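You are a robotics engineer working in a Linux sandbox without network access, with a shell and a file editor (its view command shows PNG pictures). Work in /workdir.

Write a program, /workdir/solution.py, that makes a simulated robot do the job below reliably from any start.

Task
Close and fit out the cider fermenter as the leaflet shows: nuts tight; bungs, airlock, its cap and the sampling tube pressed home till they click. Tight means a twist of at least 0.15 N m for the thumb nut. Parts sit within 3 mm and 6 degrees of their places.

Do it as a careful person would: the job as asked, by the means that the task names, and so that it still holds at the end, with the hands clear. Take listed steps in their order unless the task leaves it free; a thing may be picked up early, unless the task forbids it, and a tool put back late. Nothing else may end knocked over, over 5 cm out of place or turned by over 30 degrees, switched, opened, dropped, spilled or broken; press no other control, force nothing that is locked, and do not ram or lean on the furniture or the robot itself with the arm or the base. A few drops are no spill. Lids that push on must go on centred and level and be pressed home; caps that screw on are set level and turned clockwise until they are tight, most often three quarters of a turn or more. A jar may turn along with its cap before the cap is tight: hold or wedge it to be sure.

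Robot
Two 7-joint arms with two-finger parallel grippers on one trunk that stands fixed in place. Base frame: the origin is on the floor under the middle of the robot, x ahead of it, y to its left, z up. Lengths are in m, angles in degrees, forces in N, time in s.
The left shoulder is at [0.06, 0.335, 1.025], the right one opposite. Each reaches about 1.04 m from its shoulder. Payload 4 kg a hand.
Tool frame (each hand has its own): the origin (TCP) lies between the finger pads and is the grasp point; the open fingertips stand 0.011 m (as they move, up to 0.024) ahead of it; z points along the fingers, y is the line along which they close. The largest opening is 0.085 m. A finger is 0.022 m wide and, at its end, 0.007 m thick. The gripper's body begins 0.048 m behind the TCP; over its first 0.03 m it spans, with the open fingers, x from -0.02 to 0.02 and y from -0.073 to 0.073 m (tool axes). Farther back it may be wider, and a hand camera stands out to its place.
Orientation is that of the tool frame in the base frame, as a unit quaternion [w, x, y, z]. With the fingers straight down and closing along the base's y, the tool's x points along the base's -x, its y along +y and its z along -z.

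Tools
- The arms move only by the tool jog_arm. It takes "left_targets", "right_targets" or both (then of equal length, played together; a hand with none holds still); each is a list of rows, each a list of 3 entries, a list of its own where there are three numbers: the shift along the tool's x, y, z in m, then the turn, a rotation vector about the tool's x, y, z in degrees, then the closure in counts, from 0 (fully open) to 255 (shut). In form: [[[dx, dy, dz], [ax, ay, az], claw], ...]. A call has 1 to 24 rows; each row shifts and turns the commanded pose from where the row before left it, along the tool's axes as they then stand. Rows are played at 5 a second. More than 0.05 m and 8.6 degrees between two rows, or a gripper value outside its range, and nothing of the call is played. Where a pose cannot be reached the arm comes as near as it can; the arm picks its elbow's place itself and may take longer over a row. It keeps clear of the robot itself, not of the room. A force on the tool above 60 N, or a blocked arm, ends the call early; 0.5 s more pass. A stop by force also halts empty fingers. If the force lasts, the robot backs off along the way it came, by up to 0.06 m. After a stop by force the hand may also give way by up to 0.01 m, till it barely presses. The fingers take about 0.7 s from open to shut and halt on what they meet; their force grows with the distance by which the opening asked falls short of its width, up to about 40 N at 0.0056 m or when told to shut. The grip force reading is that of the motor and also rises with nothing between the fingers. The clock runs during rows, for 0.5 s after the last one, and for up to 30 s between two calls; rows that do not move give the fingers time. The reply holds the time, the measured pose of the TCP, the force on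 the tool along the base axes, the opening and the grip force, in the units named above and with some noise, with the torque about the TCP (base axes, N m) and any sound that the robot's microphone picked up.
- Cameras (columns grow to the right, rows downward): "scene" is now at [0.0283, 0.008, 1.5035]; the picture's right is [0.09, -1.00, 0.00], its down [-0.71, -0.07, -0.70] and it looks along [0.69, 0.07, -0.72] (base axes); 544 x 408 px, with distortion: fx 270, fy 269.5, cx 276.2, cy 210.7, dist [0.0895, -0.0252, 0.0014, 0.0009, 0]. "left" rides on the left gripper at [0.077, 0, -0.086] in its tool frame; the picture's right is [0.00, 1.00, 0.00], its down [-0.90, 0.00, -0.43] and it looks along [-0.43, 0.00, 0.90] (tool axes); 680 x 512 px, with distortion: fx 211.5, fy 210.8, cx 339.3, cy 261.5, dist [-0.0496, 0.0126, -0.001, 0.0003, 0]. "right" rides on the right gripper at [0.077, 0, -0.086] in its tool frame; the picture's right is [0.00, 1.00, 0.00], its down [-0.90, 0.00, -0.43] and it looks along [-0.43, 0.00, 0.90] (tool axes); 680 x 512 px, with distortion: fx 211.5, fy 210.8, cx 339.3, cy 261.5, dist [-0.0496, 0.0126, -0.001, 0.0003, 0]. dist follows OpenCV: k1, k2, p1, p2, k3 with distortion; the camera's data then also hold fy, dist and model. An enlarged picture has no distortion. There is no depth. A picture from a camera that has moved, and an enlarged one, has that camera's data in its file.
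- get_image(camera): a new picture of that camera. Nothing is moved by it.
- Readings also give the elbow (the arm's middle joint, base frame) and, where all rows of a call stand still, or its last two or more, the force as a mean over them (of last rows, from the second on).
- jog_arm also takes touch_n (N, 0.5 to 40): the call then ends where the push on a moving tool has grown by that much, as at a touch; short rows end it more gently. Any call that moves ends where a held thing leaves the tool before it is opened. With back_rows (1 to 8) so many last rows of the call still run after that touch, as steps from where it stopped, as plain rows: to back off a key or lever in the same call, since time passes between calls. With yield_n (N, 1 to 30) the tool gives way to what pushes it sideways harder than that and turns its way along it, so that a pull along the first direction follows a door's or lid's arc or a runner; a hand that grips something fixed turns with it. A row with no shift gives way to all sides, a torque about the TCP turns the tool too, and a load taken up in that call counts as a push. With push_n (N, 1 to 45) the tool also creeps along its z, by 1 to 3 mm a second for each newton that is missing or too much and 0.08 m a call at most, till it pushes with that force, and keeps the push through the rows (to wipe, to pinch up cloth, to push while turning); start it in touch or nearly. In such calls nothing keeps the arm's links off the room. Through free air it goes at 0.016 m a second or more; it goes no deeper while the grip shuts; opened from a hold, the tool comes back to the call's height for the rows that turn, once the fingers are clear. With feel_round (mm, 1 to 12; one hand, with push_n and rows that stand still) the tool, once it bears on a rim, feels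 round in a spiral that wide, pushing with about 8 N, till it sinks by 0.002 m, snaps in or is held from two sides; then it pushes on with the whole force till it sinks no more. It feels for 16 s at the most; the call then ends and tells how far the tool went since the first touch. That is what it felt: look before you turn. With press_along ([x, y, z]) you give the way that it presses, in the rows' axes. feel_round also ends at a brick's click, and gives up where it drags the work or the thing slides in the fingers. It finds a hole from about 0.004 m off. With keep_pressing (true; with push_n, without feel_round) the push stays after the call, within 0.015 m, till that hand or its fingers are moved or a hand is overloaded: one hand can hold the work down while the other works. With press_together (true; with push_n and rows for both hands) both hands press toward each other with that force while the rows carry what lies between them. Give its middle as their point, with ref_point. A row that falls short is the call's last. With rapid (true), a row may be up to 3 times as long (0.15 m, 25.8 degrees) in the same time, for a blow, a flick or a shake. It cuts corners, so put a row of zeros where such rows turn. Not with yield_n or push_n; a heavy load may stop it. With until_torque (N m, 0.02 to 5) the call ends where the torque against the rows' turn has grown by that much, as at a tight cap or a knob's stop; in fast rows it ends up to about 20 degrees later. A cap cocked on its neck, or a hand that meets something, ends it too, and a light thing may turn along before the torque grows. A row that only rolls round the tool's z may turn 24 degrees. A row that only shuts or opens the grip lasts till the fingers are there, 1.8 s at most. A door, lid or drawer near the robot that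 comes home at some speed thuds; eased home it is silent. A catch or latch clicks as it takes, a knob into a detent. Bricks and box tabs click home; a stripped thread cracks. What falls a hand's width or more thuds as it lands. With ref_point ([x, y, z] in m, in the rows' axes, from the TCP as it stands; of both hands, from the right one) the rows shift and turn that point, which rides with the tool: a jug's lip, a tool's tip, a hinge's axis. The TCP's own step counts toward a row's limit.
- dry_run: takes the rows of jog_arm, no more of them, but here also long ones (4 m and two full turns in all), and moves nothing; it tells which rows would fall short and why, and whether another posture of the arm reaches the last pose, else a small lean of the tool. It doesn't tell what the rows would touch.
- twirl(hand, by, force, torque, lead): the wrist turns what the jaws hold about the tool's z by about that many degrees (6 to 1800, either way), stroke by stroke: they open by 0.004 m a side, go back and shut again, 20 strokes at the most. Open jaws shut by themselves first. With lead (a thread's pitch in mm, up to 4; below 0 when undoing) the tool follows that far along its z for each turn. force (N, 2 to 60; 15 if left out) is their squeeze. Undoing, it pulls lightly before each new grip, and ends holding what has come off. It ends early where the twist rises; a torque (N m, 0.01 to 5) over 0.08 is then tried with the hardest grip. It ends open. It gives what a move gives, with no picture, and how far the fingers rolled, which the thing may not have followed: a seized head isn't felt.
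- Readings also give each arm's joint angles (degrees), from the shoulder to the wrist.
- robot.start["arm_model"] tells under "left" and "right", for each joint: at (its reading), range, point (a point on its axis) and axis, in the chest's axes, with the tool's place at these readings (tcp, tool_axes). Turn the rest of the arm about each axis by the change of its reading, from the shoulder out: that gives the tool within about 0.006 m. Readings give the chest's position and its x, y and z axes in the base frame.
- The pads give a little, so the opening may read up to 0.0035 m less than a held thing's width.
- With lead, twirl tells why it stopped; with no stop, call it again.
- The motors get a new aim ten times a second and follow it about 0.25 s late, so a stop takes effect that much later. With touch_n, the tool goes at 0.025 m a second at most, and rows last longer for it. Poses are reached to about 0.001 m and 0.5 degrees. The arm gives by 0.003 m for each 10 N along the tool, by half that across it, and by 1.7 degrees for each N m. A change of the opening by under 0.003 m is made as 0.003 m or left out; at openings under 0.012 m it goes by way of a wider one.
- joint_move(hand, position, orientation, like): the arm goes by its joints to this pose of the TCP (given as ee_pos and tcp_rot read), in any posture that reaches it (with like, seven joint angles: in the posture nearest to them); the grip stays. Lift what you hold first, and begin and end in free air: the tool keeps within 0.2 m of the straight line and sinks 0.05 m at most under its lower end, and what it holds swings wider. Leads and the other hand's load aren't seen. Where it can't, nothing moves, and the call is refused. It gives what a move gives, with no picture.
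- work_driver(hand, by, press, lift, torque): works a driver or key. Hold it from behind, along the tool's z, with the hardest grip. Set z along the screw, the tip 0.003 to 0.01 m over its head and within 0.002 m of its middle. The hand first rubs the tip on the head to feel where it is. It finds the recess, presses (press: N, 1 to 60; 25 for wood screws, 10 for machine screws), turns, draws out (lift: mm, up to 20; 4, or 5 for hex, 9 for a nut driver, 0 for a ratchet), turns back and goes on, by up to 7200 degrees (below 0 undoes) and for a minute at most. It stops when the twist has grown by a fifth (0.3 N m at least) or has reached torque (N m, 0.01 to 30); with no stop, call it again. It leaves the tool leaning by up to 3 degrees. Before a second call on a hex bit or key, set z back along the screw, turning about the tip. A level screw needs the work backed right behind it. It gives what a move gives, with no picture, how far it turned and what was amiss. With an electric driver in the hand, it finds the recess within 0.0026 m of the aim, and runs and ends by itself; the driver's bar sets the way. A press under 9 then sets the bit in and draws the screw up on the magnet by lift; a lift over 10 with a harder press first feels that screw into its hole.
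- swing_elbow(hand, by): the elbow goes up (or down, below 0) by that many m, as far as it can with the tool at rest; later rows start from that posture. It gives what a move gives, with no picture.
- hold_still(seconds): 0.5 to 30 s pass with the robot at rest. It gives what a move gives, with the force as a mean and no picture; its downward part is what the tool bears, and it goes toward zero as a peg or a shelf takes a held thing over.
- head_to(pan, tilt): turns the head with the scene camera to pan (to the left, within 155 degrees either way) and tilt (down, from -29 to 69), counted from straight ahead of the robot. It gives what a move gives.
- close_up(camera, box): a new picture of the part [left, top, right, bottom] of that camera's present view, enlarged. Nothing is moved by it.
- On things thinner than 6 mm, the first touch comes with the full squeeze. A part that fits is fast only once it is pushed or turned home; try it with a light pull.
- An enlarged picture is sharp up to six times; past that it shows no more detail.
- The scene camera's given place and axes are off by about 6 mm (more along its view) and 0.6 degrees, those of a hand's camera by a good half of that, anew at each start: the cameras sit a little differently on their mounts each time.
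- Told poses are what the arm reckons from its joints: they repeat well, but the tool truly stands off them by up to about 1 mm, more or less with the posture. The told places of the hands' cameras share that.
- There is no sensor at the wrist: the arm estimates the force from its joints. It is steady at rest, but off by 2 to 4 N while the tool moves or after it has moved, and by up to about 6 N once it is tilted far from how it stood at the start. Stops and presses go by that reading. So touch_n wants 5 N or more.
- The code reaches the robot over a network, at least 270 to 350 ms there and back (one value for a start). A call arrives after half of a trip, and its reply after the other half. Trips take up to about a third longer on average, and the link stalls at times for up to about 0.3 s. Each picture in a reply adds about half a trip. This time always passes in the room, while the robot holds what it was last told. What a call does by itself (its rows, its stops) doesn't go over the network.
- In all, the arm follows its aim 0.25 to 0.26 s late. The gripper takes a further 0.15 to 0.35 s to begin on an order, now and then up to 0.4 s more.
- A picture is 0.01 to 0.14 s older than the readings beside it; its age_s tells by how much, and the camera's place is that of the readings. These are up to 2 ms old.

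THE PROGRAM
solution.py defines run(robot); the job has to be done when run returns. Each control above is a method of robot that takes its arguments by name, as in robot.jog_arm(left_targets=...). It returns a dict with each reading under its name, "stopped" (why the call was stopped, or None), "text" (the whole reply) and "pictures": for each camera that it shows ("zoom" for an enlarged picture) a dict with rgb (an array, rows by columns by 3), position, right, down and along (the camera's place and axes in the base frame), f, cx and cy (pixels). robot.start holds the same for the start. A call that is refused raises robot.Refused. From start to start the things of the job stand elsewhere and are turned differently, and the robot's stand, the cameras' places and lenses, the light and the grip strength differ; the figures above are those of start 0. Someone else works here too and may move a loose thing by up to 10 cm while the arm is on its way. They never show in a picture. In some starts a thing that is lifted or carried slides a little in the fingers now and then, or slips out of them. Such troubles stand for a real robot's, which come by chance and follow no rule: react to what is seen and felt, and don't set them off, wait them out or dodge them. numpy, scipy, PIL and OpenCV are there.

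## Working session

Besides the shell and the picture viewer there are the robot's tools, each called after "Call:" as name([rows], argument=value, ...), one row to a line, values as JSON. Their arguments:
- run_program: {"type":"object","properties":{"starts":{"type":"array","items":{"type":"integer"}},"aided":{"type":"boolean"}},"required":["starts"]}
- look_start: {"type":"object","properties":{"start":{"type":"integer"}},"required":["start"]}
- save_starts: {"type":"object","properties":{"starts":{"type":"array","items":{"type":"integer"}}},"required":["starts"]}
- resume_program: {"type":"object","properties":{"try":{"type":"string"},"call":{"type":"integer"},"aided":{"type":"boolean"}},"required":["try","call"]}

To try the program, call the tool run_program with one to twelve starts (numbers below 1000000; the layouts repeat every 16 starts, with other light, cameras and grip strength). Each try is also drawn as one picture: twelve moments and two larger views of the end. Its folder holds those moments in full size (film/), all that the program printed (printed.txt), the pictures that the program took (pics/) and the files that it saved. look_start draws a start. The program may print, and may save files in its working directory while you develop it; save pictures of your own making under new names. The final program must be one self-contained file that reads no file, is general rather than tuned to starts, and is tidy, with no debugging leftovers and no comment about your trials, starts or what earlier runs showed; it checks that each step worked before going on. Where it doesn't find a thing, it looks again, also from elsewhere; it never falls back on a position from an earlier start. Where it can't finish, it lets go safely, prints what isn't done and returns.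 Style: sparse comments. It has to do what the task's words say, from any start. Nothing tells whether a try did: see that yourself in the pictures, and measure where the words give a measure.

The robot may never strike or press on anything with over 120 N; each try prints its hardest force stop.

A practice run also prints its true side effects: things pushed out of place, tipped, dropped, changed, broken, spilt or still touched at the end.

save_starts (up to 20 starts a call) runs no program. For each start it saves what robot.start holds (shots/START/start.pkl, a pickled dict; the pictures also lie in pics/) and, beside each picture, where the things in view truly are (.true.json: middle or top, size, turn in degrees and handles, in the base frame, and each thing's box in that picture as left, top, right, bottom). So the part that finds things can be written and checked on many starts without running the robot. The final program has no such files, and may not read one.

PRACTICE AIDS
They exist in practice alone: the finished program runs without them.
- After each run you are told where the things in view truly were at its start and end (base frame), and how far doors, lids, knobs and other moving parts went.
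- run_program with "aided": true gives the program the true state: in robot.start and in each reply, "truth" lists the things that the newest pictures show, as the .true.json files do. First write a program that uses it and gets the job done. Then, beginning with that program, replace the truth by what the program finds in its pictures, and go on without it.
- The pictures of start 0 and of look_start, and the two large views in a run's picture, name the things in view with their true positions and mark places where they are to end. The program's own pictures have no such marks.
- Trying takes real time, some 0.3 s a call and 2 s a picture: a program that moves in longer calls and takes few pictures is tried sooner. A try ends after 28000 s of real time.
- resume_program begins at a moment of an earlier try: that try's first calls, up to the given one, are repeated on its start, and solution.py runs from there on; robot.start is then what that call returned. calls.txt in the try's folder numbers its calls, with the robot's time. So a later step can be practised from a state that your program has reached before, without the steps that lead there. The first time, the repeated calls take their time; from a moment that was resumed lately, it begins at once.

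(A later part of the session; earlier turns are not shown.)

```bash
cd /workdir && ls && wc -l src/*.py
```

```text
dev.py
mont.py
pics
runs
shots
solution.py
src
start0
sv
t_geo.py
t_geo2.py
t_kin.py
t_mock.py
  170 src/a_base.py
  156 src/b_shapes.py
   34 src/c_parts.py
  179 src/d_fit.py
  133 src/f_rig.py
  144 src/g_paths.py
   42 src/x_geo.py
   25 src/x_log.py
   61 src/x_rig0.py
  944 total
```

```bash
cd /workdir && cat src/a_base.py src/b_shapes.py src/c_parts.py
```

```text
"""Closes and fits out the cider fermenter in the order of its leaflet."""
import numpy as np
import cv2
from scipy import ndimage
from scipy.spatial import cKDTree
from scipy.spatial.transform import Rotation

UP = np.array([0.0, 0.0, 1.0])
HANDS = ("left", "right")
SIDE = {"left": 1.0, "right": -1.0}
OTHER = {"left": "right", "right": "left"}
MAX_GAP = 0.085
CAMERA_AT = np.array([0.077, 0.0, -0.086])
CAMERA_AXES = np.array([[0, -0.9023, -0.431], [1, 0, 0], [0, -0.431, 0.9023]])


class Trouble(Exception):
    """A step did not work out."""


# ---------------------------------------------------------------- geometry

def unit(v):
    v = np.asarray(v, float)
    return v / np.maximum(np.linalg.norm(v, axis=-1, keepdims=True), 1e-12)


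def norm(v):
    return np.linalg.norm(v, axis=-1)


def rot(axis, degrees):
    return Rotation.from_rotvec(unit(axis) * np.radians(degrees)[..., None]).as_matrix()


def rotvec(R):
    return Rotation.from_matrix(R).as_rotvec()


def pose(R=np.eye(3), p=(0, 0, 0)):
    T = np.zeros(np.broadcast_shapes(np.shape(R)[:-2], np.shape(p)[:-1]) + (4, 4))
    T[..., :3, :3], T[..., :3, 3], T[..., 3, 3] = R, p, 1
    return T


def inv(T):
    return np.linalg.inv(T)


def apply(T, points):
    """Points carried by one pose, or by each of many."""
    shift = T[..., None, :3, 3] if np.ndim(points) > 1 else T[..., :3, 3]
    return np.asarray(points) @ np.swapaxes(T[..., :3, :3], -1, -2) + shift


def shifted(T, by):
    T = T.copy()
    T[..., :3, 3] += by
    return T


def turned(T, R, about):
    return pose(R, about - R @ about) @ T


def angle(a, b):
    return np.degrees(np.arccos(np.clip(np.sum(unit(a) * unit(b), -1), -1, 1)))


def align(a, b):
    """The least rotation that takes direction a to direction b."""
    axis = np.cross(unit(a), unit(b))
    if norm(axis) < 1e-8:
        axis = np.cross(a, [0.6, 0.8, 0.01])
    return rot(axis, angle(a, b))


def heading(degrees):
    a = np.radians(degrees)
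    return np.stack([np.cos(a), np.sin(a), np.zeros_like(a)], -1)


def azimuth(v):
    return np.degrees(np.arctan2(v[..., 1], v[..., 0]))


def tool_axes(towards, tilt):
    """Fingers tilted from straight down towards an azimuth, the camera on that side."""
    return rot(UP, towards) @ rot([0, 1, 0], -tilt) @ np.diag([1.0, -1.0, -1.0])


def between(A, B, s):
    turn = Rotation.from_rotvec(s * rotvec(A[:3, :3].T @ B[:3, :3])).as_matrix()
    return pose(A[:3, :3] @ turn, A[:3, 3] + s * (B[:3, 3] - A[:3, 3]))


# ---------------------------------------------------------------- arms

def spin(axis, a):
    R = np.zeros(np.shape(a) + (3, 3))
    i, j = (axis + 1) % 3, (axis + 2) % 3
    R[..., axis, axis] = 1
    R[..., i, i] = R[..., j, j] = np.cos(a)
    R[..., j, i], R[..., i, j] = np.sin(a), -np.sin(a)
    return R


class Arm:
    """An ideal shoulder-elbow-wrist chain: enough to judge reach and to choose postures."""

    SWIVELS = np.radians(np.arange(-75, 76, 15.0))

    def __init__(self, hand, start):
        model = start["arm_model"][hand]
        points = np.array(model["point"])
        self.side = SIDE[hand]
        self.shoulder = np.array(start["chest position"]) + [*points[0, :2], points[1, 2]]
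        self.upper, self.fore = norm(points[3] - points[1]), norm(points[5] - points[3])
        self.tool = norm(np.array(model["tcp"]) - points[5])
        self.limits = np.array(model["range"])
        self.signs = np.array([-self.side, 1, self.side, 1, self.side, 1, self.side])

    def forward(self, joints):
        """Tool poses, elbows and wrists."""
        q = (np.radians(joints) * self.signs).T
        R = spin(2, q[0]) @ spin(1, q[1])
        elbow = self.shoulder + self.upper * R[..., 2]
        R = R @ spin(2, q[2]) @ spin(1, q[3])
        wrist = elbow + self.fore * R[..., 2]
        R = R @ spin(2, q[4]) @ spin(1, q[5]) @ spin(2, q[6] + np.pi)
        return pose(R, wrist + self.tool * R[..., 2]), elbow, wrist

    def slack(self, T):
        """How much farther the arm could stretch at these poses."""
        wrist = T[..., :3, 3] - self.tool * T[..., :3, 2]
        return self.upper + self.fore - norm(wrist - self.shoulder)

    def solve(self, T, near=None):
        """Best joint angles for each pose, and their cost (infinite if out of reach)."""
        T = np.reshape(T, (-1, 1, 4, 4))
        wrist = T[..., :3, 3] - self.tool * T[..., :3, 2] - self.shoulder
        span = norm(wrist)[..., None]
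        d = wrist / span
        reach = np.minimum(span, self.upper + self.fore - 1e-4)
        along = (self.upper ** 2 - self.fore ** 2 + reach ** 2) / (2 * reach)
        high = unit(UP - d * d[..., 2:])
        swivel = self.SWIVELS[None, :, None]
        out = np.cos(swivel) * high + np.sin(swivel) * self.side * np.cross(high, d)
        elbow = along * d + np.sqrt(np.maximum(self.upper ** 2 - along ** 2, 0)) * out
        u, f = unit(elbow), unit(reach * d - elbow)
        q1, q2 = np.arctan2(u[..., 1], u[..., 0]), np.arccos(u[..., 2])
        R = spin(2, q1) @ spin(1, q2)
        f = np.einsum("...ji,...j->...i", R, f)
        q3, q4 = np.arctan2(f[..., 1], f[..., 0]), np.arccos(np.clip(f[..., 2], -1, 1))
        W = np.swapaxes(R @ spin(2, q3) @ spin(1, q4), -1, -2) @ T[..., :3, :3]
        q5, q6 = np.arctan2(W[..., 1, 2], W[..., 0, 2]), np.arccos(np.clip(W[..., 2, 2], -1, 1))
        q7 = np.arctan2(W[..., 2, 1], -W[..., 2, 0]) - np.pi
        q = np.degrees(np.stack([q1, q2, q3, q4, q5, q6, q7], -1))
        q = np.concatenate([q, q * [1, 1, 1, 1, 1, -1, 1] + [0, 0, 0, 0, 180, 0, 180]], 1)
        q = (q * self.signs + 180) % 360 - 180
        margin = np.minimum(q - self.limits[:, 0], self.limits[:, 1] - q)
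        cost = (np.maximum(1 - margin / [40, 20, 40, 15, 40, 15, 40], 0) ** 2).sum(-1) * 2
        cost += np.tile((np.degrees(self.SWIVELS) - 15) / 90, 2) ** 2
        cost += ((q[..., 4] / 180) ** 2 + (q[..., 6] / 180) ** 2) * 0.5
        cost += np.maximum(1 - np.abs(q[..., 5]) / 25, 0) + 0.3 * (q[..., 5] < 0)
        if near is not None:
            cost += np.abs(q - near).max(-1) / 150
        cost[(margin.min(-1) < 1.5) | (span[..., 0] > self.upper + self.fore - 0.001)] = np.inf
        best, rows = cost.argmin(1), np.arange(len(q))
        return q[rows, best], cost[rows, best]


# ---------------------------------------------------------------- shapes (given in mm, kept in m)

class Piece:
    """A solid made from a plane figure."""

    CELL = 0.0002

    def draw(self, figure):
        self.low = figure.min(0) - 3 * self.CELL
        size = ((figure.max(0) - self.low) / self.CELL).astype(int) + 5
        mask = np.zeros(size[::-1], np.uint8)
        cv2.fillPoly(mask, [np.round((figure - self.low) / self.CELL * 16).astype(np.int32)], 1, shift=4)
        self.mask = ndimage.binary_erosion(mask, iterations=2)

    def within(self, a, b):
        i = np.clip(((b - self.low[1]) / self.CELL + 0.5).astype(int), 0, self.mask.shape[0] - 1)
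        j = np.clip(((a - self.low[0]) / self.CELL + 0.5).astype(int), 0, self.mask.shape[1] - 1)
        return self.mask[i, j]

    def crossed(self, points, rays, ends):
        """Which of these stretches of rays pass through the piece."""
        mid = np.sum((self.middle - points) * rays, -1)
        half = np.sqrt(np.maximum(self.radius ** 2 - norm(self.middle - points) ** 2 + mid ** 2, 0))
        slope = np.where(np.abs(rays[:, 2]) < 1e-6, 1e-6, rays[:, 2])
        levels = np.sort((self.heights - points[:, 2:]) / slope[:, None], 1)
        t0 = np.maximum(np.maximum(mid - half, levels[:, 0]), 0.0)
        t1 = np.minimum(np.minimum(mid + half, levels[:, 1]), ends)
        hit = t1 > t0
        if hit.any():
            t = t0[hit, None] + (t1 - t0)[hit, None] * np.linspace(0.02, 0.98, 26)
            hit[hit] = self.holds(points[hit, None] + t[..., None] * rays[hit, None]).any(1)
        return hit


def along_outline(corners, spacing):
    """Points and directions along a polyline."""
    steps = np.diff(corners, axis=0)
    marks = np.concatenate([[0], np.cumsum(norm(steps))])
    count = max(int(marks[-1] / spacing + 0.5123), 1)
    s = (np.arange(count) + 0.5) / count * marks[-1]
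    k = np.searchsorted(marks, s) - 1
    return corners[k] + unit(steps[k]) * (s - marks[k])[:, None], unit(steps[k])


class Round(Piece):
    """A solid of revolution: (radius, height) corners, from its underside outward and up."""

    def __init__(self, profile, colour=None, at=(0, 0), lines=(), quiet=(), plain=False):
        p = self.profile = np.array(profile, float) / 1000
        self.colour, self.at = colour, np.array([*at, 0]) / 1000
        self.heights = np.array([p[:, 1].min(), p[:, 1].max()])
        self.middle = self.at + UP * self.heights.mean()
        self.radius = np.hypot(p[:, 0].max(), np.ptp(self.heights) / 2)
        self.draw(np.where(p == [0, np.inf], [-0.001, 0], p))
        steps = np.roll(p, -1, 0) - p
        bent = (angle(steps, np.roll(steps, 1, 0)) > 25) & (not plain)
        self.circles = [c for k, c in enumerate(p) if bent[k] and c[0] > 0 and k not in quiet]
        self.circles += [np.array(c) / 1000 for c in lines]
        self.walls = [(a, d) for a, d in zip(p, steps) if d[1] > 0.0012 and a[0] > 0 and not plain]

    def holds(self, P):
        return self.within(np.hypot(P[..., 0] - self.at[0], P[..., 1] - self.at[1]), P[..., 2])

    def edges(self, eye, spacing):
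        eye = eye - self.at
        facing, points, tangents = azimuth(eye), [np.zeros((0, 3))], [np.zeros((0, 3))]
        for r, z in self.circles:
            count = max(int(2 * np.pi * r / spacing), 6)
            out = heading(facing + (np.arange(count) + 0.5) * 360 / count)
            points.append(r * out + z * UP)
            tangents.append(np.cross(UP, out))
        for a, d in self.walls:
            c = (a[0] - (a[1] - eye[2]) * d[0] / d[1]) / max(np.hypot(*eye[:2]), 1e-6)
            if abs(c) < 0.95:
                rz = along_outline(np.array([a, a + d]), spacing)[0]
                for out in heading(facing + np.degrees(np.arccos(c)) * np.array([1, -1])):
                    points.append(rz[:, :1] * out + rz[:, 1:] * UP)
                    tangents.append(np.tile(unit(d[0] * out + d[1] * UP), (len(rz), 1)))
        return np.vstack(points) + self.at, np.vstack(tangents)

    def skin(self, spacing):
        points = []
        for a, b in zip(self.profile, np.roll(self.profile, -1, 0)):
            if max(a[0], b[0]) > 0:
                for r, z in np.linspace(a, b, int(norm(b - a) / spacing) + 1, endpoint=False):
                    count = int(2 * np.pi * r / spacing) + 3
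                    points.append(r * heading(np.arange(count) * 360 / count) + z * UP)
        return np.vstack(points) + self.at


class Slab(Piece):
    """An outline between two heights, with a bore in its middle."""

    CELL = 0.0003

    def __init__(self, outline, bottom, top, colour=None, bore=0):
        self.outline, self.colour, self.bore = np.array(outline, float) / 1000, colour, bore / 1000
        self.heights = np.array([bottom, top]) / 1000
        self.middle = np.array([*(self.outline.min(0) + self.outline.max(0)) / 2, self.heights.mean()])
        self.radius = np.hypot(norm(self.outline - self.middle[:2]).max(), np.ptp(self.heights) / 2)
        self.draw(self.outline)

    def holds(self, P):
        level = np.abs(P[..., 2] - self.middle[2]) < np.ptp(self.heights) / 2 - 0.0003
        return level & self.within(P[..., 0], P[..., 1]) & (norm(P[..., :2]) >= self.bore)

    def edges(self, eye, spacing):
        xy, d = along_outline(np.vstack([self.outline, self.outline[:1]]), spacing)
        points = [np.column_stack([xy, np.full(len(xy), z)]) for z in self.heights]
        return np.vstack(points), np.tile(np.column_stack([d, np.zeros(len(d))]), (2, 1))

    def skin(self, spacing):
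        low, high = self.outline.min(0), self.outline.max(0)
        x, y = np.meshgrid(np.arange(low[0], high[0], spacing), np.arange(low[1], high[1], spacing))
        inside = self.within(x, y) & (np.hypot(x, y) >= self.bore)
        face = np.column_stack([x[inside], y[inside], np.full(inside.sum(), self.heights[1])])
        return np.vstack([face, self.edges(UP, spacing)[0]])


class Shape:
    def __init__(self, *pieces, grain=0.003):
        self.pieces = pieces
        skins = [p.skin(grain) for p in pieces]
        self.skin = np.vstack(skins)
        self.colours = np.concatenate([[p.colour or ""] * len(s) for p, s in zip(pieces, skins)])
        self.middle = (self.skin.min(0) + self.skin.max(0)) / 2
        self.radius = norm(self.skin - self.middle).max()

    def hides(self, points, eye):
        rays, hidden = unit(eye - points), np.zeros(len(points), bool)
        for piece in self.pieces:
            hidden |= piece.crossed(points, rays, norm(eye - points))
        return hidden

    def edges(self, eye, spacing):
        """Points on the edges that show from the eye, and the edges' directions there."""
        points, tangents = map(np.vstack, zip(*[p.edges(eye, spacing) for p in self.pieces]))
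        seen = ~self.hides(points, eye)
        return points[seen], tangents[seen]


def arc(centre, radius, first, last, count=9):
    return (np.array(centre) + radius * heading(np.linspace(first, last, count))[:, :2]).tolist()


def rod(radius, bottom, top, **more):
    return Round([(0, bottom), (radius, bottom), (radius, top), (0, top)], **more)


def eared_disc(radius, ear, stud, pin):
    """The outline of the lid, and of the flange under it."""
    slant, neck = np.degrees(np.arctan2(stud, pin)), np.degrees(np.arcsin(ear / radius))
    return (arc((0, 0), radius, 180 + neck, 360 - neck, 40) + arc((stud, 0), ear, -90, slant)
            + arc((0, pin), ear, slant, 180 - slant) + arc((-stud, 0), ear, 180 - slant, 270))


# ---------------------------------------------------------------- the things of the job

STUDS = np.array([[-0.083, 0, 0], [0.083, 0, 0]])
SEAT, LID_LEVEL, STUD_TOP, PIN_TOP = 0.1456, 0.1546, 0.172, 0.175
LID_PLATE, PORT_TOP, BOARD = 0.008, 0.0185, 0.010
PORTS = {"red": (90, 16.5, 11.0), "blue": (210, 14.8, 9.4), "yellow": (330, 13.05, 7.7)}


def port_at(colour):
    return 0.031 * heading(float(PORTS[colour][0]))


def make_jar():
    flange = Slab(eared_disc(70, 14, 83, 80), 131.8, 145.6, "white", bore=62)
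    rim = Round([(48.7, 131.8), (66, 131.8), (66, 148.6), (62.5, 148.6), (60.7, 146.6), (60.7, 145.6), (48.7, 145.6)],
                quiet=(0, 1, 4), lines=[(66, 145.6)])
    pin = Round([(0, 145.6), (3.86, 145.6), (3.86, 172), (2.5, 175), (0, 175)], "black", (0, 80), quiet=(2,))
    pieces = [flange, rim, pin, rod(64, 0, 130, plain=True)]
    for at in STUDS[:, :2] * 1000:
        stud = [(0, 154.6), (3, 154.6), (3, 170.4), (2, 171.9), (0, 171.9)]
        pieces += [rod(9, 145.6, 154.6, at=at), Round(stud, at=at, quiet=(2,), lines=[(3, 160.9)])]
    return Shape(*pieces, grain=0.004)


def make_lid():
    pieces = [Slab(eared_disc(66, 14, 83, 80), 0, 8.1, "white")]
    for colour, (_, outer, inner) in PORTS.items():
        collar = [(inner, 8.1), (outer, 8.1), (outer, 18.5), (inner + 0.8, 18.5), (inner, 17.7)]
        pieces.append(Round(collar, at=port_at(colour)[:2] * 1000, quiet=(0, 3), lines=[(outer, 12.5)]))
    for at, r in (((-83, 0), 3.64), ((83, 0), 3.64), ((0, 80), 4.6)):
        pieces.append(Round([(r, 7), (r + 1, 7), (r + 1, 8.1), (r, 8.1)], at=at, quiet=(0, 1, 2)))
    return Shape(*pieces, grain=0.004)
```

```bash
cd /workdir && cat src/d_fit.py src/f_rig.py
```

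```text
# ---------------------------------------------------------------- fitting shapes to pictures

def sample(image, uv):
    uv = uv.astype(np.float32)
    flat = uv.reshape(len(uv), -1, 2)
    out = cv2.remap(image, flat[..., 0], flat[..., 1], cv2.INTER_LINEAR, borderMode=cv2.BORDER_REPLICATE)
    return out.reshape(uv.shape[:-1] + image.shape[2:])


class View:
    """An enlarged picture and the pose of its camera."""

    def __init__(self, camera, picture, mount, screens=()):
        self.camera, self.rgb, self.screens = camera, picture["rgb"], list(screens)
        axes = np.column_stack([picture[k] for k in ("right", "down", "along")])
        self.T = pose(Rotation.from_matrix(axes).as_matrix(), picture["position"]) @ mount
        self.f, self.centre = picture["f"], np.array([picture["cx"], picture["cy"]])
        self.size = np.array(self.rgb.shape[1::-1])
        self.tone = cv2.GaussianBlur(np.log(self.rgb.astype(np.float32) + 20), (0, 0), 0.7)

    @property
    def eye(self):
        return self.T[:3, 3]

    def project(self, P):
        X = (P - self.eye) @ self.T[:3, :3]
        return self.centre + self.f * X[..., :2] / np.maximum(X[..., 2:], 1e-3)

    def ray(self, uv):
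        xy = (uv - self.centre) / self.f
        return unit(np.concatenate([xy, np.ones_like(xy[..., :1])], -1) @ self.T[:3, :3].T)

    def on_level(self, uv, z):
        d = self.ray(uv)
        return self.eye + d * (z - self.eye[2]) / np.minimum(d[..., 2:], -1e-3)

    def pixel(self, P):
        """The size of a pixel at that place."""
        return max((P - self.eye) @ self.T[:3, 2], 0.02) / self.f

    def framed(self, uv, border=2):
        return np.all((uv > border) & (uv < self.size - 1 - border), -1)

    def shows(self, P):
        seen = self.framed(self.project(P))
        for shape, T in self.screens:
            back = inv(T)
            seen[seen] = ~shape.hides(apply(back, P[seen]), apply(back, self.eye))
        return seen


def outline(view, shape, T, count=150):
    """Edge points that the view should show, where they fall in it, and the normals there."""
    spacing = max(shape.radius * 6 / count, 2.5 * view.pixel(apply(T, shape.middle)))
    points, tangents = shape.edges(apply(inv(T), view.eye), spacing)
    P, D = apply(T, points), tangents @ T[:3, :3].T
    seen = view.shows(P)
    P, D = P[seen], D[seen]
    uv = view.project(P)
    step = view.project(P + D * spacing) - uv
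    length = norm(step) * view.pixel(apply(T, shape.middle))
    return P, uv, unit(step) @ [[0, 1], [-1, 0]], length


def nearest_edges(view, uv, normals, reach):
    """Offset along each normal to the likeliest edge, and how clear that edge is."""
    steps = np.arange(-int(reach) - 3, int(reach) + 4.0)
    across = normals @ [[0, 1], [-1, 0]]
    line = uv[:, None] + steps[:, None] * normals[:, None]
    a, b, c = [sample(view.tone, line + s * across[:, None]) for s in (-1.5, 0, 1.5)]
    tone = (a + b + c) / 3
    slope = norm(tone[:, 2:] - tone[:, :-2]) / 2
    skew = norm(c - a)[:, 1:-1] / 3
    mid = slope[:, 1:-1]
    clear = np.maximum(mid - 1.5 * skew[:, 1:-1], 0)
    clear = clear ** 2 / (clear ** 2 + 0.025 ** 2)
    peak = (mid >= slope[:, :-2]) & (mid > slope[:, 2:])
    merit = peak * clear * mid ** 0.3 * np.exp(-0.5 * (steps[2:-2] / (0.6 * reach)) ** 2)
    k, rows = merit.argmax(1), np.arange(len(uv))
    before, at, after = slope[rows, k], slope[rows, k + 1], slope[rows, k + 2]
    fine = np.clip(0.5 * (after - before) / np.maximum(2 * at - before - after, 1e-6), -0.5, 0.5)
    return steps[2:-2][k] + fine, clear[rows, k] * peak[rows, k]


def twist(T, change, about):
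    return shifted(turned(T, Rotation.from_rotvec(change[3:]).as_matrix(), about), change[:3])


def doubt(shift, tilt, turn=None, axes=np.eye(3)):
    """Weights that tie a pose to its first guess; shifts in m and angles in degrees, along the axes."""
    angles = np.radians(np.ones(3) * (tilt if turn is None else [tilt, tilt, turn]))
    W = np.zeros((6, 6))
    W[:3, :3] = axes @ np.diag(1 / (np.ones(3) * shift) ** 2) @ axes.T
    W[3:, 3:] = axes @ np.diag(1 / angles ** 2) @ axes.T
    return W


class Fit:
    """Moves a shape till its edges lie on those of the pictures.

    Each view may shift a little; with mounts, the cameras' seats are corrected too."""

    SLACK = {"left": 0.0005, "right": 0.0005, "scene": 0.002}

    def __init__(self, shape, T, views, ties, reaches=(3, 2, 1.2, 0.7, 0.5, 0.5), slack=1.0, mounts=None, count=150):
        self.shape, self.views, self.T = shape, views, T
        cameras = sorted({v.camera for v in views}) if mounts else []
        size = 6 + 3 * len(views) + 6 * len(cameras)
        shifts = [slice(6 + 3 * k, 9 + 3 * k) for k in range(len(views))]
        seats = {c: slice(size - 6 * k - 6, size - 6 * k) for k, c in enumerate(cameras)}
        prior, x = np.zeros((size, size)), np.zeros(size)
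        prior[:6, :6] = ties
        for view, k in zip(views, shifts):
            prior[k, k] = np.eye(3) / (slack * self.SLACK[view.camera]) ** 2
        for camera, k in seats.items():
            prior[k, k] = doubt(0.006, 0.6) if camera == "scene" else doubt(0.003, 0.35)
        told = [v.T for v in views]
        for reach in reaches:
            H, g = prior.copy(), -prior @ x
            for view, k in zip(views, shifts):
                P, J, off, weight = self.measure(view, reach / 1000, count)
                rows = np.zeros((len(P), size))
                rows[:, :6] = np.hstack([J, np.cross(P - apply(self.T, shape.middle), J)])
                rows[:, k] = -J
                if mounts:
                    R = view.T[:3, :3]
                    rows[:, seats[view.camera]] = -np.hstack([J @ R, np.cross(P - view.eye, J) @ R])
                H += rows.T @ (rows * weight[:, None])
                g += rows.T @ (off * weight)
            step = np.linalg.solve(H, g)
            x += step
            self.T = twist(self.T, step[:6], apply(self.T, shape.middle))
            for view, first, k in zip(views, told, shifts):
                seat = twist(np.eye(4), x[seats[view.camera]], np.zeros(3)) if mounts else np.eye(4)
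                view.T = shifted(first @ seat, x[k])
        self.spread = np.linalg.inv(H)[:6, :6]
        self.judge(count)
        self.poses = [v.T for v in views]
        for view, first in zip(views, told):
            view.T = first
        for camera, k in seats.items():
            mounts[camera] = mounts[camera] @ twist(np.eye(4), x[k], np.zeros(3))

    def measure(self, view, reach, count):
        P, uv, normals, length = outline(view, self.shape, self.T, count)
        if len(P) < 5:
            return np.zeros((0, 3)), np.zeros((0, 3)), np.zeros(0), np.zeros(0)
        pixel = view.pixel(apply(self.T, self.shape.middle))
        reach = max(reach / pixel, 2.0)
        off, clear = nearest_edges(view, uv, normals, reach)
        depth = (P - view.eye) @ view.T[:3, 2]
        J = np.column_stack([normals, -np.sum(normals * (uv - view.centre), 1) / view.f])
        J = J @ view.T[:3, :3].T * (view.f / depth)[:, None]
        noise = max(1.2, 0.0003 / pixel, 0.25 * reach)
        weight = clear * length / length.max() / (1 + (off / (0.4 * reach)) ** 2) / noise ** 2
        return P, J, off, weight

    def judge(self, count):
        """Share of the edges that were found in each view, and the net length that they explain."""
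        self.shares, self.lengths = [], []
        for view in self.views:
            P, uv, normals, length = outline(view, self.shape, self.T, count)
            found = np.zeros(len(P))
            if len(P):
                close = max(0.0003 / view.pixel(apply(self.T, self.shape.middle)), 0.9)
                off, clear = nearest_edges(view, uv, normals, 2 * close)
                found = clear * np.exp(-0.5 * (off / close) ** 2)
            self.lengths.append(length.sum())
            self.shares.append(found @ length / max(length.sum(), 1e-9))
        self.share = np.dot(self.shares, self.lengths) / max(sum(self.lengths), 1e-9)
        self.score = (self.share - 0.4) * sum(self.lengths)

    def keep(self):
        """Leaves the views where they agree with the shape."""
        for view, T in zip(self.views, self.poses):
            view.T = T
        return self


# ---------------------------------------------------------------- the robot

def fingertip(gap):
    """How far the fingertips stand ahead of the TCP."""
    return 0.024 - 0.057 + np.sqrt(0.057 ** 2 - (gap / 2 - 0.006) ** 2)


class Gripper:
    """Boxes round the fingers, the palm, the camera and the wrist, in the tool frame."""

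    def __init__(self, gap, camera=True):
        g, tip = gap / 2, fingertip(gap)
        finger = [[-0.011, g, tip - 0.038, 0.011, g + 0.007, tip],
                  [-0.0135, g + 0.002, tip - 0.052, 0.0135, g + 0.018, tip - 0.034],
                  [-0.0195, g - 0.004, tip - 0.078, 0.0195, g + 0.027, tip - 0.048]]
        boxes = np.array(finger + [[a, -e, c, d, -b, f] for a, b, c, d, e, f in finger])
        body = [[-0.02, -0.063 - g / 4, -0.105, 0.02, 0.063 + g / 4, -0.05],
                [-0.038, -0.043, -0.15, 0.038, 0.043, -0.072],
                [-0.045, -0.045, -0.35, 0.045, 0.045, -0.14]]
        boxes = np.vstack([boxes, body] + [[0.02, -0.048, -0.17, 0.095, 0.048, -0.078]] * camera)
        self.centres, self.halves = (boxes[:, :3] + boxes[:, 3:]) / 2, (boxes[:, 3:] - boxes[:, :3]) / 2
        signs = np.array([[x, y, z] for x in (-1, 1) for y in (-1, 1) for z in (-1, 1)])
        self.corners = self.centres[:, None] + self.halves[:, None] * signs

    def distances(self, points):
        """From each box to the nearest of the points."""
        out = np.abs(points[:, None] - self.centres) - self.halves
        return (norm(np.maximum(out, 0)) + np.minimum(out.max(-1), 0)).min(0, initial=1.0)

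    def hides(self, points, eye):
        rays = (eye - points)[:, None] + 1e-12
        a = (self.centres - self.halves - 0.0005 - points[:, None]) / rays
        b = (self.centres + self.halves + 0.0005 - points[:, None]) / rays
        enter, leave = np.minimum(a, b).max(-1), np.maximum(a, b).min(-1)
        return ((enter < leave) & (leave > 0) & (enter < 1)).any(1)


def hand_balls(gap):
    """Balls (x, y, z, radius) that cover the hand, in the tool frame."""
    g, tip = gap / 2, fingertip(gap)
    half = [[0, g + 0.004, tip - 0.01, 0.015], [0, g + 0.008, tip - 0.032, 0.018], [0, g + 0.012, tip - 0.06, 0.026],
            [0, 0.045, -0.08, 0.033], [0.07, 0.025, -0.1, 0.034], [0.06, 0.025, -0.145, 0.038]]
    middle = [[0, 0, z, 0.05] for z in (-0.09, -0.13, -0.175, -0.22, -0.265, -0.31)]
    return np.array(half + [[x, -y, z, r] for x, y, z, r in half] + middle)


class Rig:
    """The robot's controls, in poses of the base frame."""

    def __init__(self, robot):
        self.robot, self.state = robot, robot.start
        self.arms = {hand: Arm(hand, robot.start) for hand in HANDS}
        self.claw = {hand: 0 for hand in HANDS}
        self.lenses = robot.start["pictures"]
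        self.mounts = {camera: np.eye(4) for camera in self.lenses}
        self.sounds = []

    def call(self, name, **arguments):
        reply = getattr(self.robot, name)(**arguments)
        if "time" in reply:
            self.state = reply
        return reply

    def tool(self, hand):
        w, x, y, z = self.state[hand + "_tcp_rot"]
        return pose(Rotation.from_quat([x, y, z, w]).as_matrix(), self.state[hand + "_ee_pos"])

    def joints(self, hand):
        return np.array(self.state[hand + "_joint angles"], float)

    def gap(self, hand):
        return float(self.state[hand + "_finger_gap"])

    def force(self, hand):
        return np.array(self.state[hand + "_wrist_force"], float)

    def rows(self, hand, path, step=0.04, first=None):
        A, rows = self.tool(hand) if first is None else first, []
        for B in path:
            D = inv(A) @ B
            count = int(max(norm(D[:3, 3]) / step, np.degrees(norm(rotvec(D[:3, :3]))) / 8)) + 1
            stops = [between(A, B, k / count) for k in range(count + 1)]
            for D in (inv(P) @ Q for P, Q in zip(stops, stops[1:])):
                rows.append([D[:3, 3].tolist(), np.degrees(rotvec(D[:3, :3])).tolist(), self.claw[hand]])
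            A = B
        return rows

    def play(self, hand, rows, **options):
        for k in range(0, len(rows), 24):
            reply = self.call("jog_arm", **{hand + "_targets": rows[k:k + 24]}, **options)
            if reply["stopped"]:
                break
        return reply

    def still(self, hand, count):
        return [[[0, 0, 0], [0, 0, 0], self.claw[hand]]] * count

    def slide(self, hand, *path, step=0.04, **options):
        return self.play(hand, self.rows(hand, path, step), **options)

    def open_to(self, hand, gap):
        self.claw[hand] = int(np.clip(round(255 * (1 - gap / MAX_GAP)), 0, 255))
        return self.play(hand, self.still(hand, 2))

    def swing(self, hand, T, joints):
        x, y, z, w = Rotation.from_matrix(T[:3, :3]).as_quat()
        return self.call("joint_move", hand=hand, position=T[:3, 3].tolist(), orientation=[w, x, y, z], like=joints.tolist())

    def camera_pose(self, camera):
        if camera in HANDS:
            return self.tool(camera) @ pose(CAMERA_AXES, CAMERA_AT)
        lens = self.lenses[camera]
        return pose(np.column_stack([lens[k] for k in ("right", "down", "along")]), lens["position"])

    def picture(self, camera, points, border=0.01):
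        """An enlarged view round the points, or None if they lie outside the camera's sight."""
        lens, X = self.lenses[camera], apply(inv(self.camera_pose(camera)), np.atleast_2d(points))
        if X[:, 2].min() < 0.02:
            return None
        xy = X[:, :2] / X[:, 2:]
        r2 = np.minimum(np.sum(xy ** 2, 1, keepdims=True), 3.5)
        uv = [lens["cx"], lens["cy"]] + lens["f"] * xy * (1 + lens["dist"][0] * r2 + lens["dist"][1] * r2 ** 2)
        size, middle = np.array(lens["rgb"].shape[1::-1]), (uv.min(0) + uv.max(0)) / 2
        if np.any((middle < 0) | (middle > size)):
            return None
        share = np.clip(((np.ptp(uv, axis=0) + 2 * lens["f"] * border / X[:, 2].mean()) / size).max(), 1 / 6, 0.95)
        corner = np.clip(middle - share * size / 2, 0, size * (1 - share))
        box = [int(v) for v in (*corner, *(corner + share * size))]
        picture = self.call("close_up", camera=camera, box=box)["pictures"]["zoom"]
        screens = [(Gripper(self.gap(hand), hand != camera), self.tool(hand)) for hand in HANDS]
        return View(camera, picture, self.mounts[camera], screens)
```

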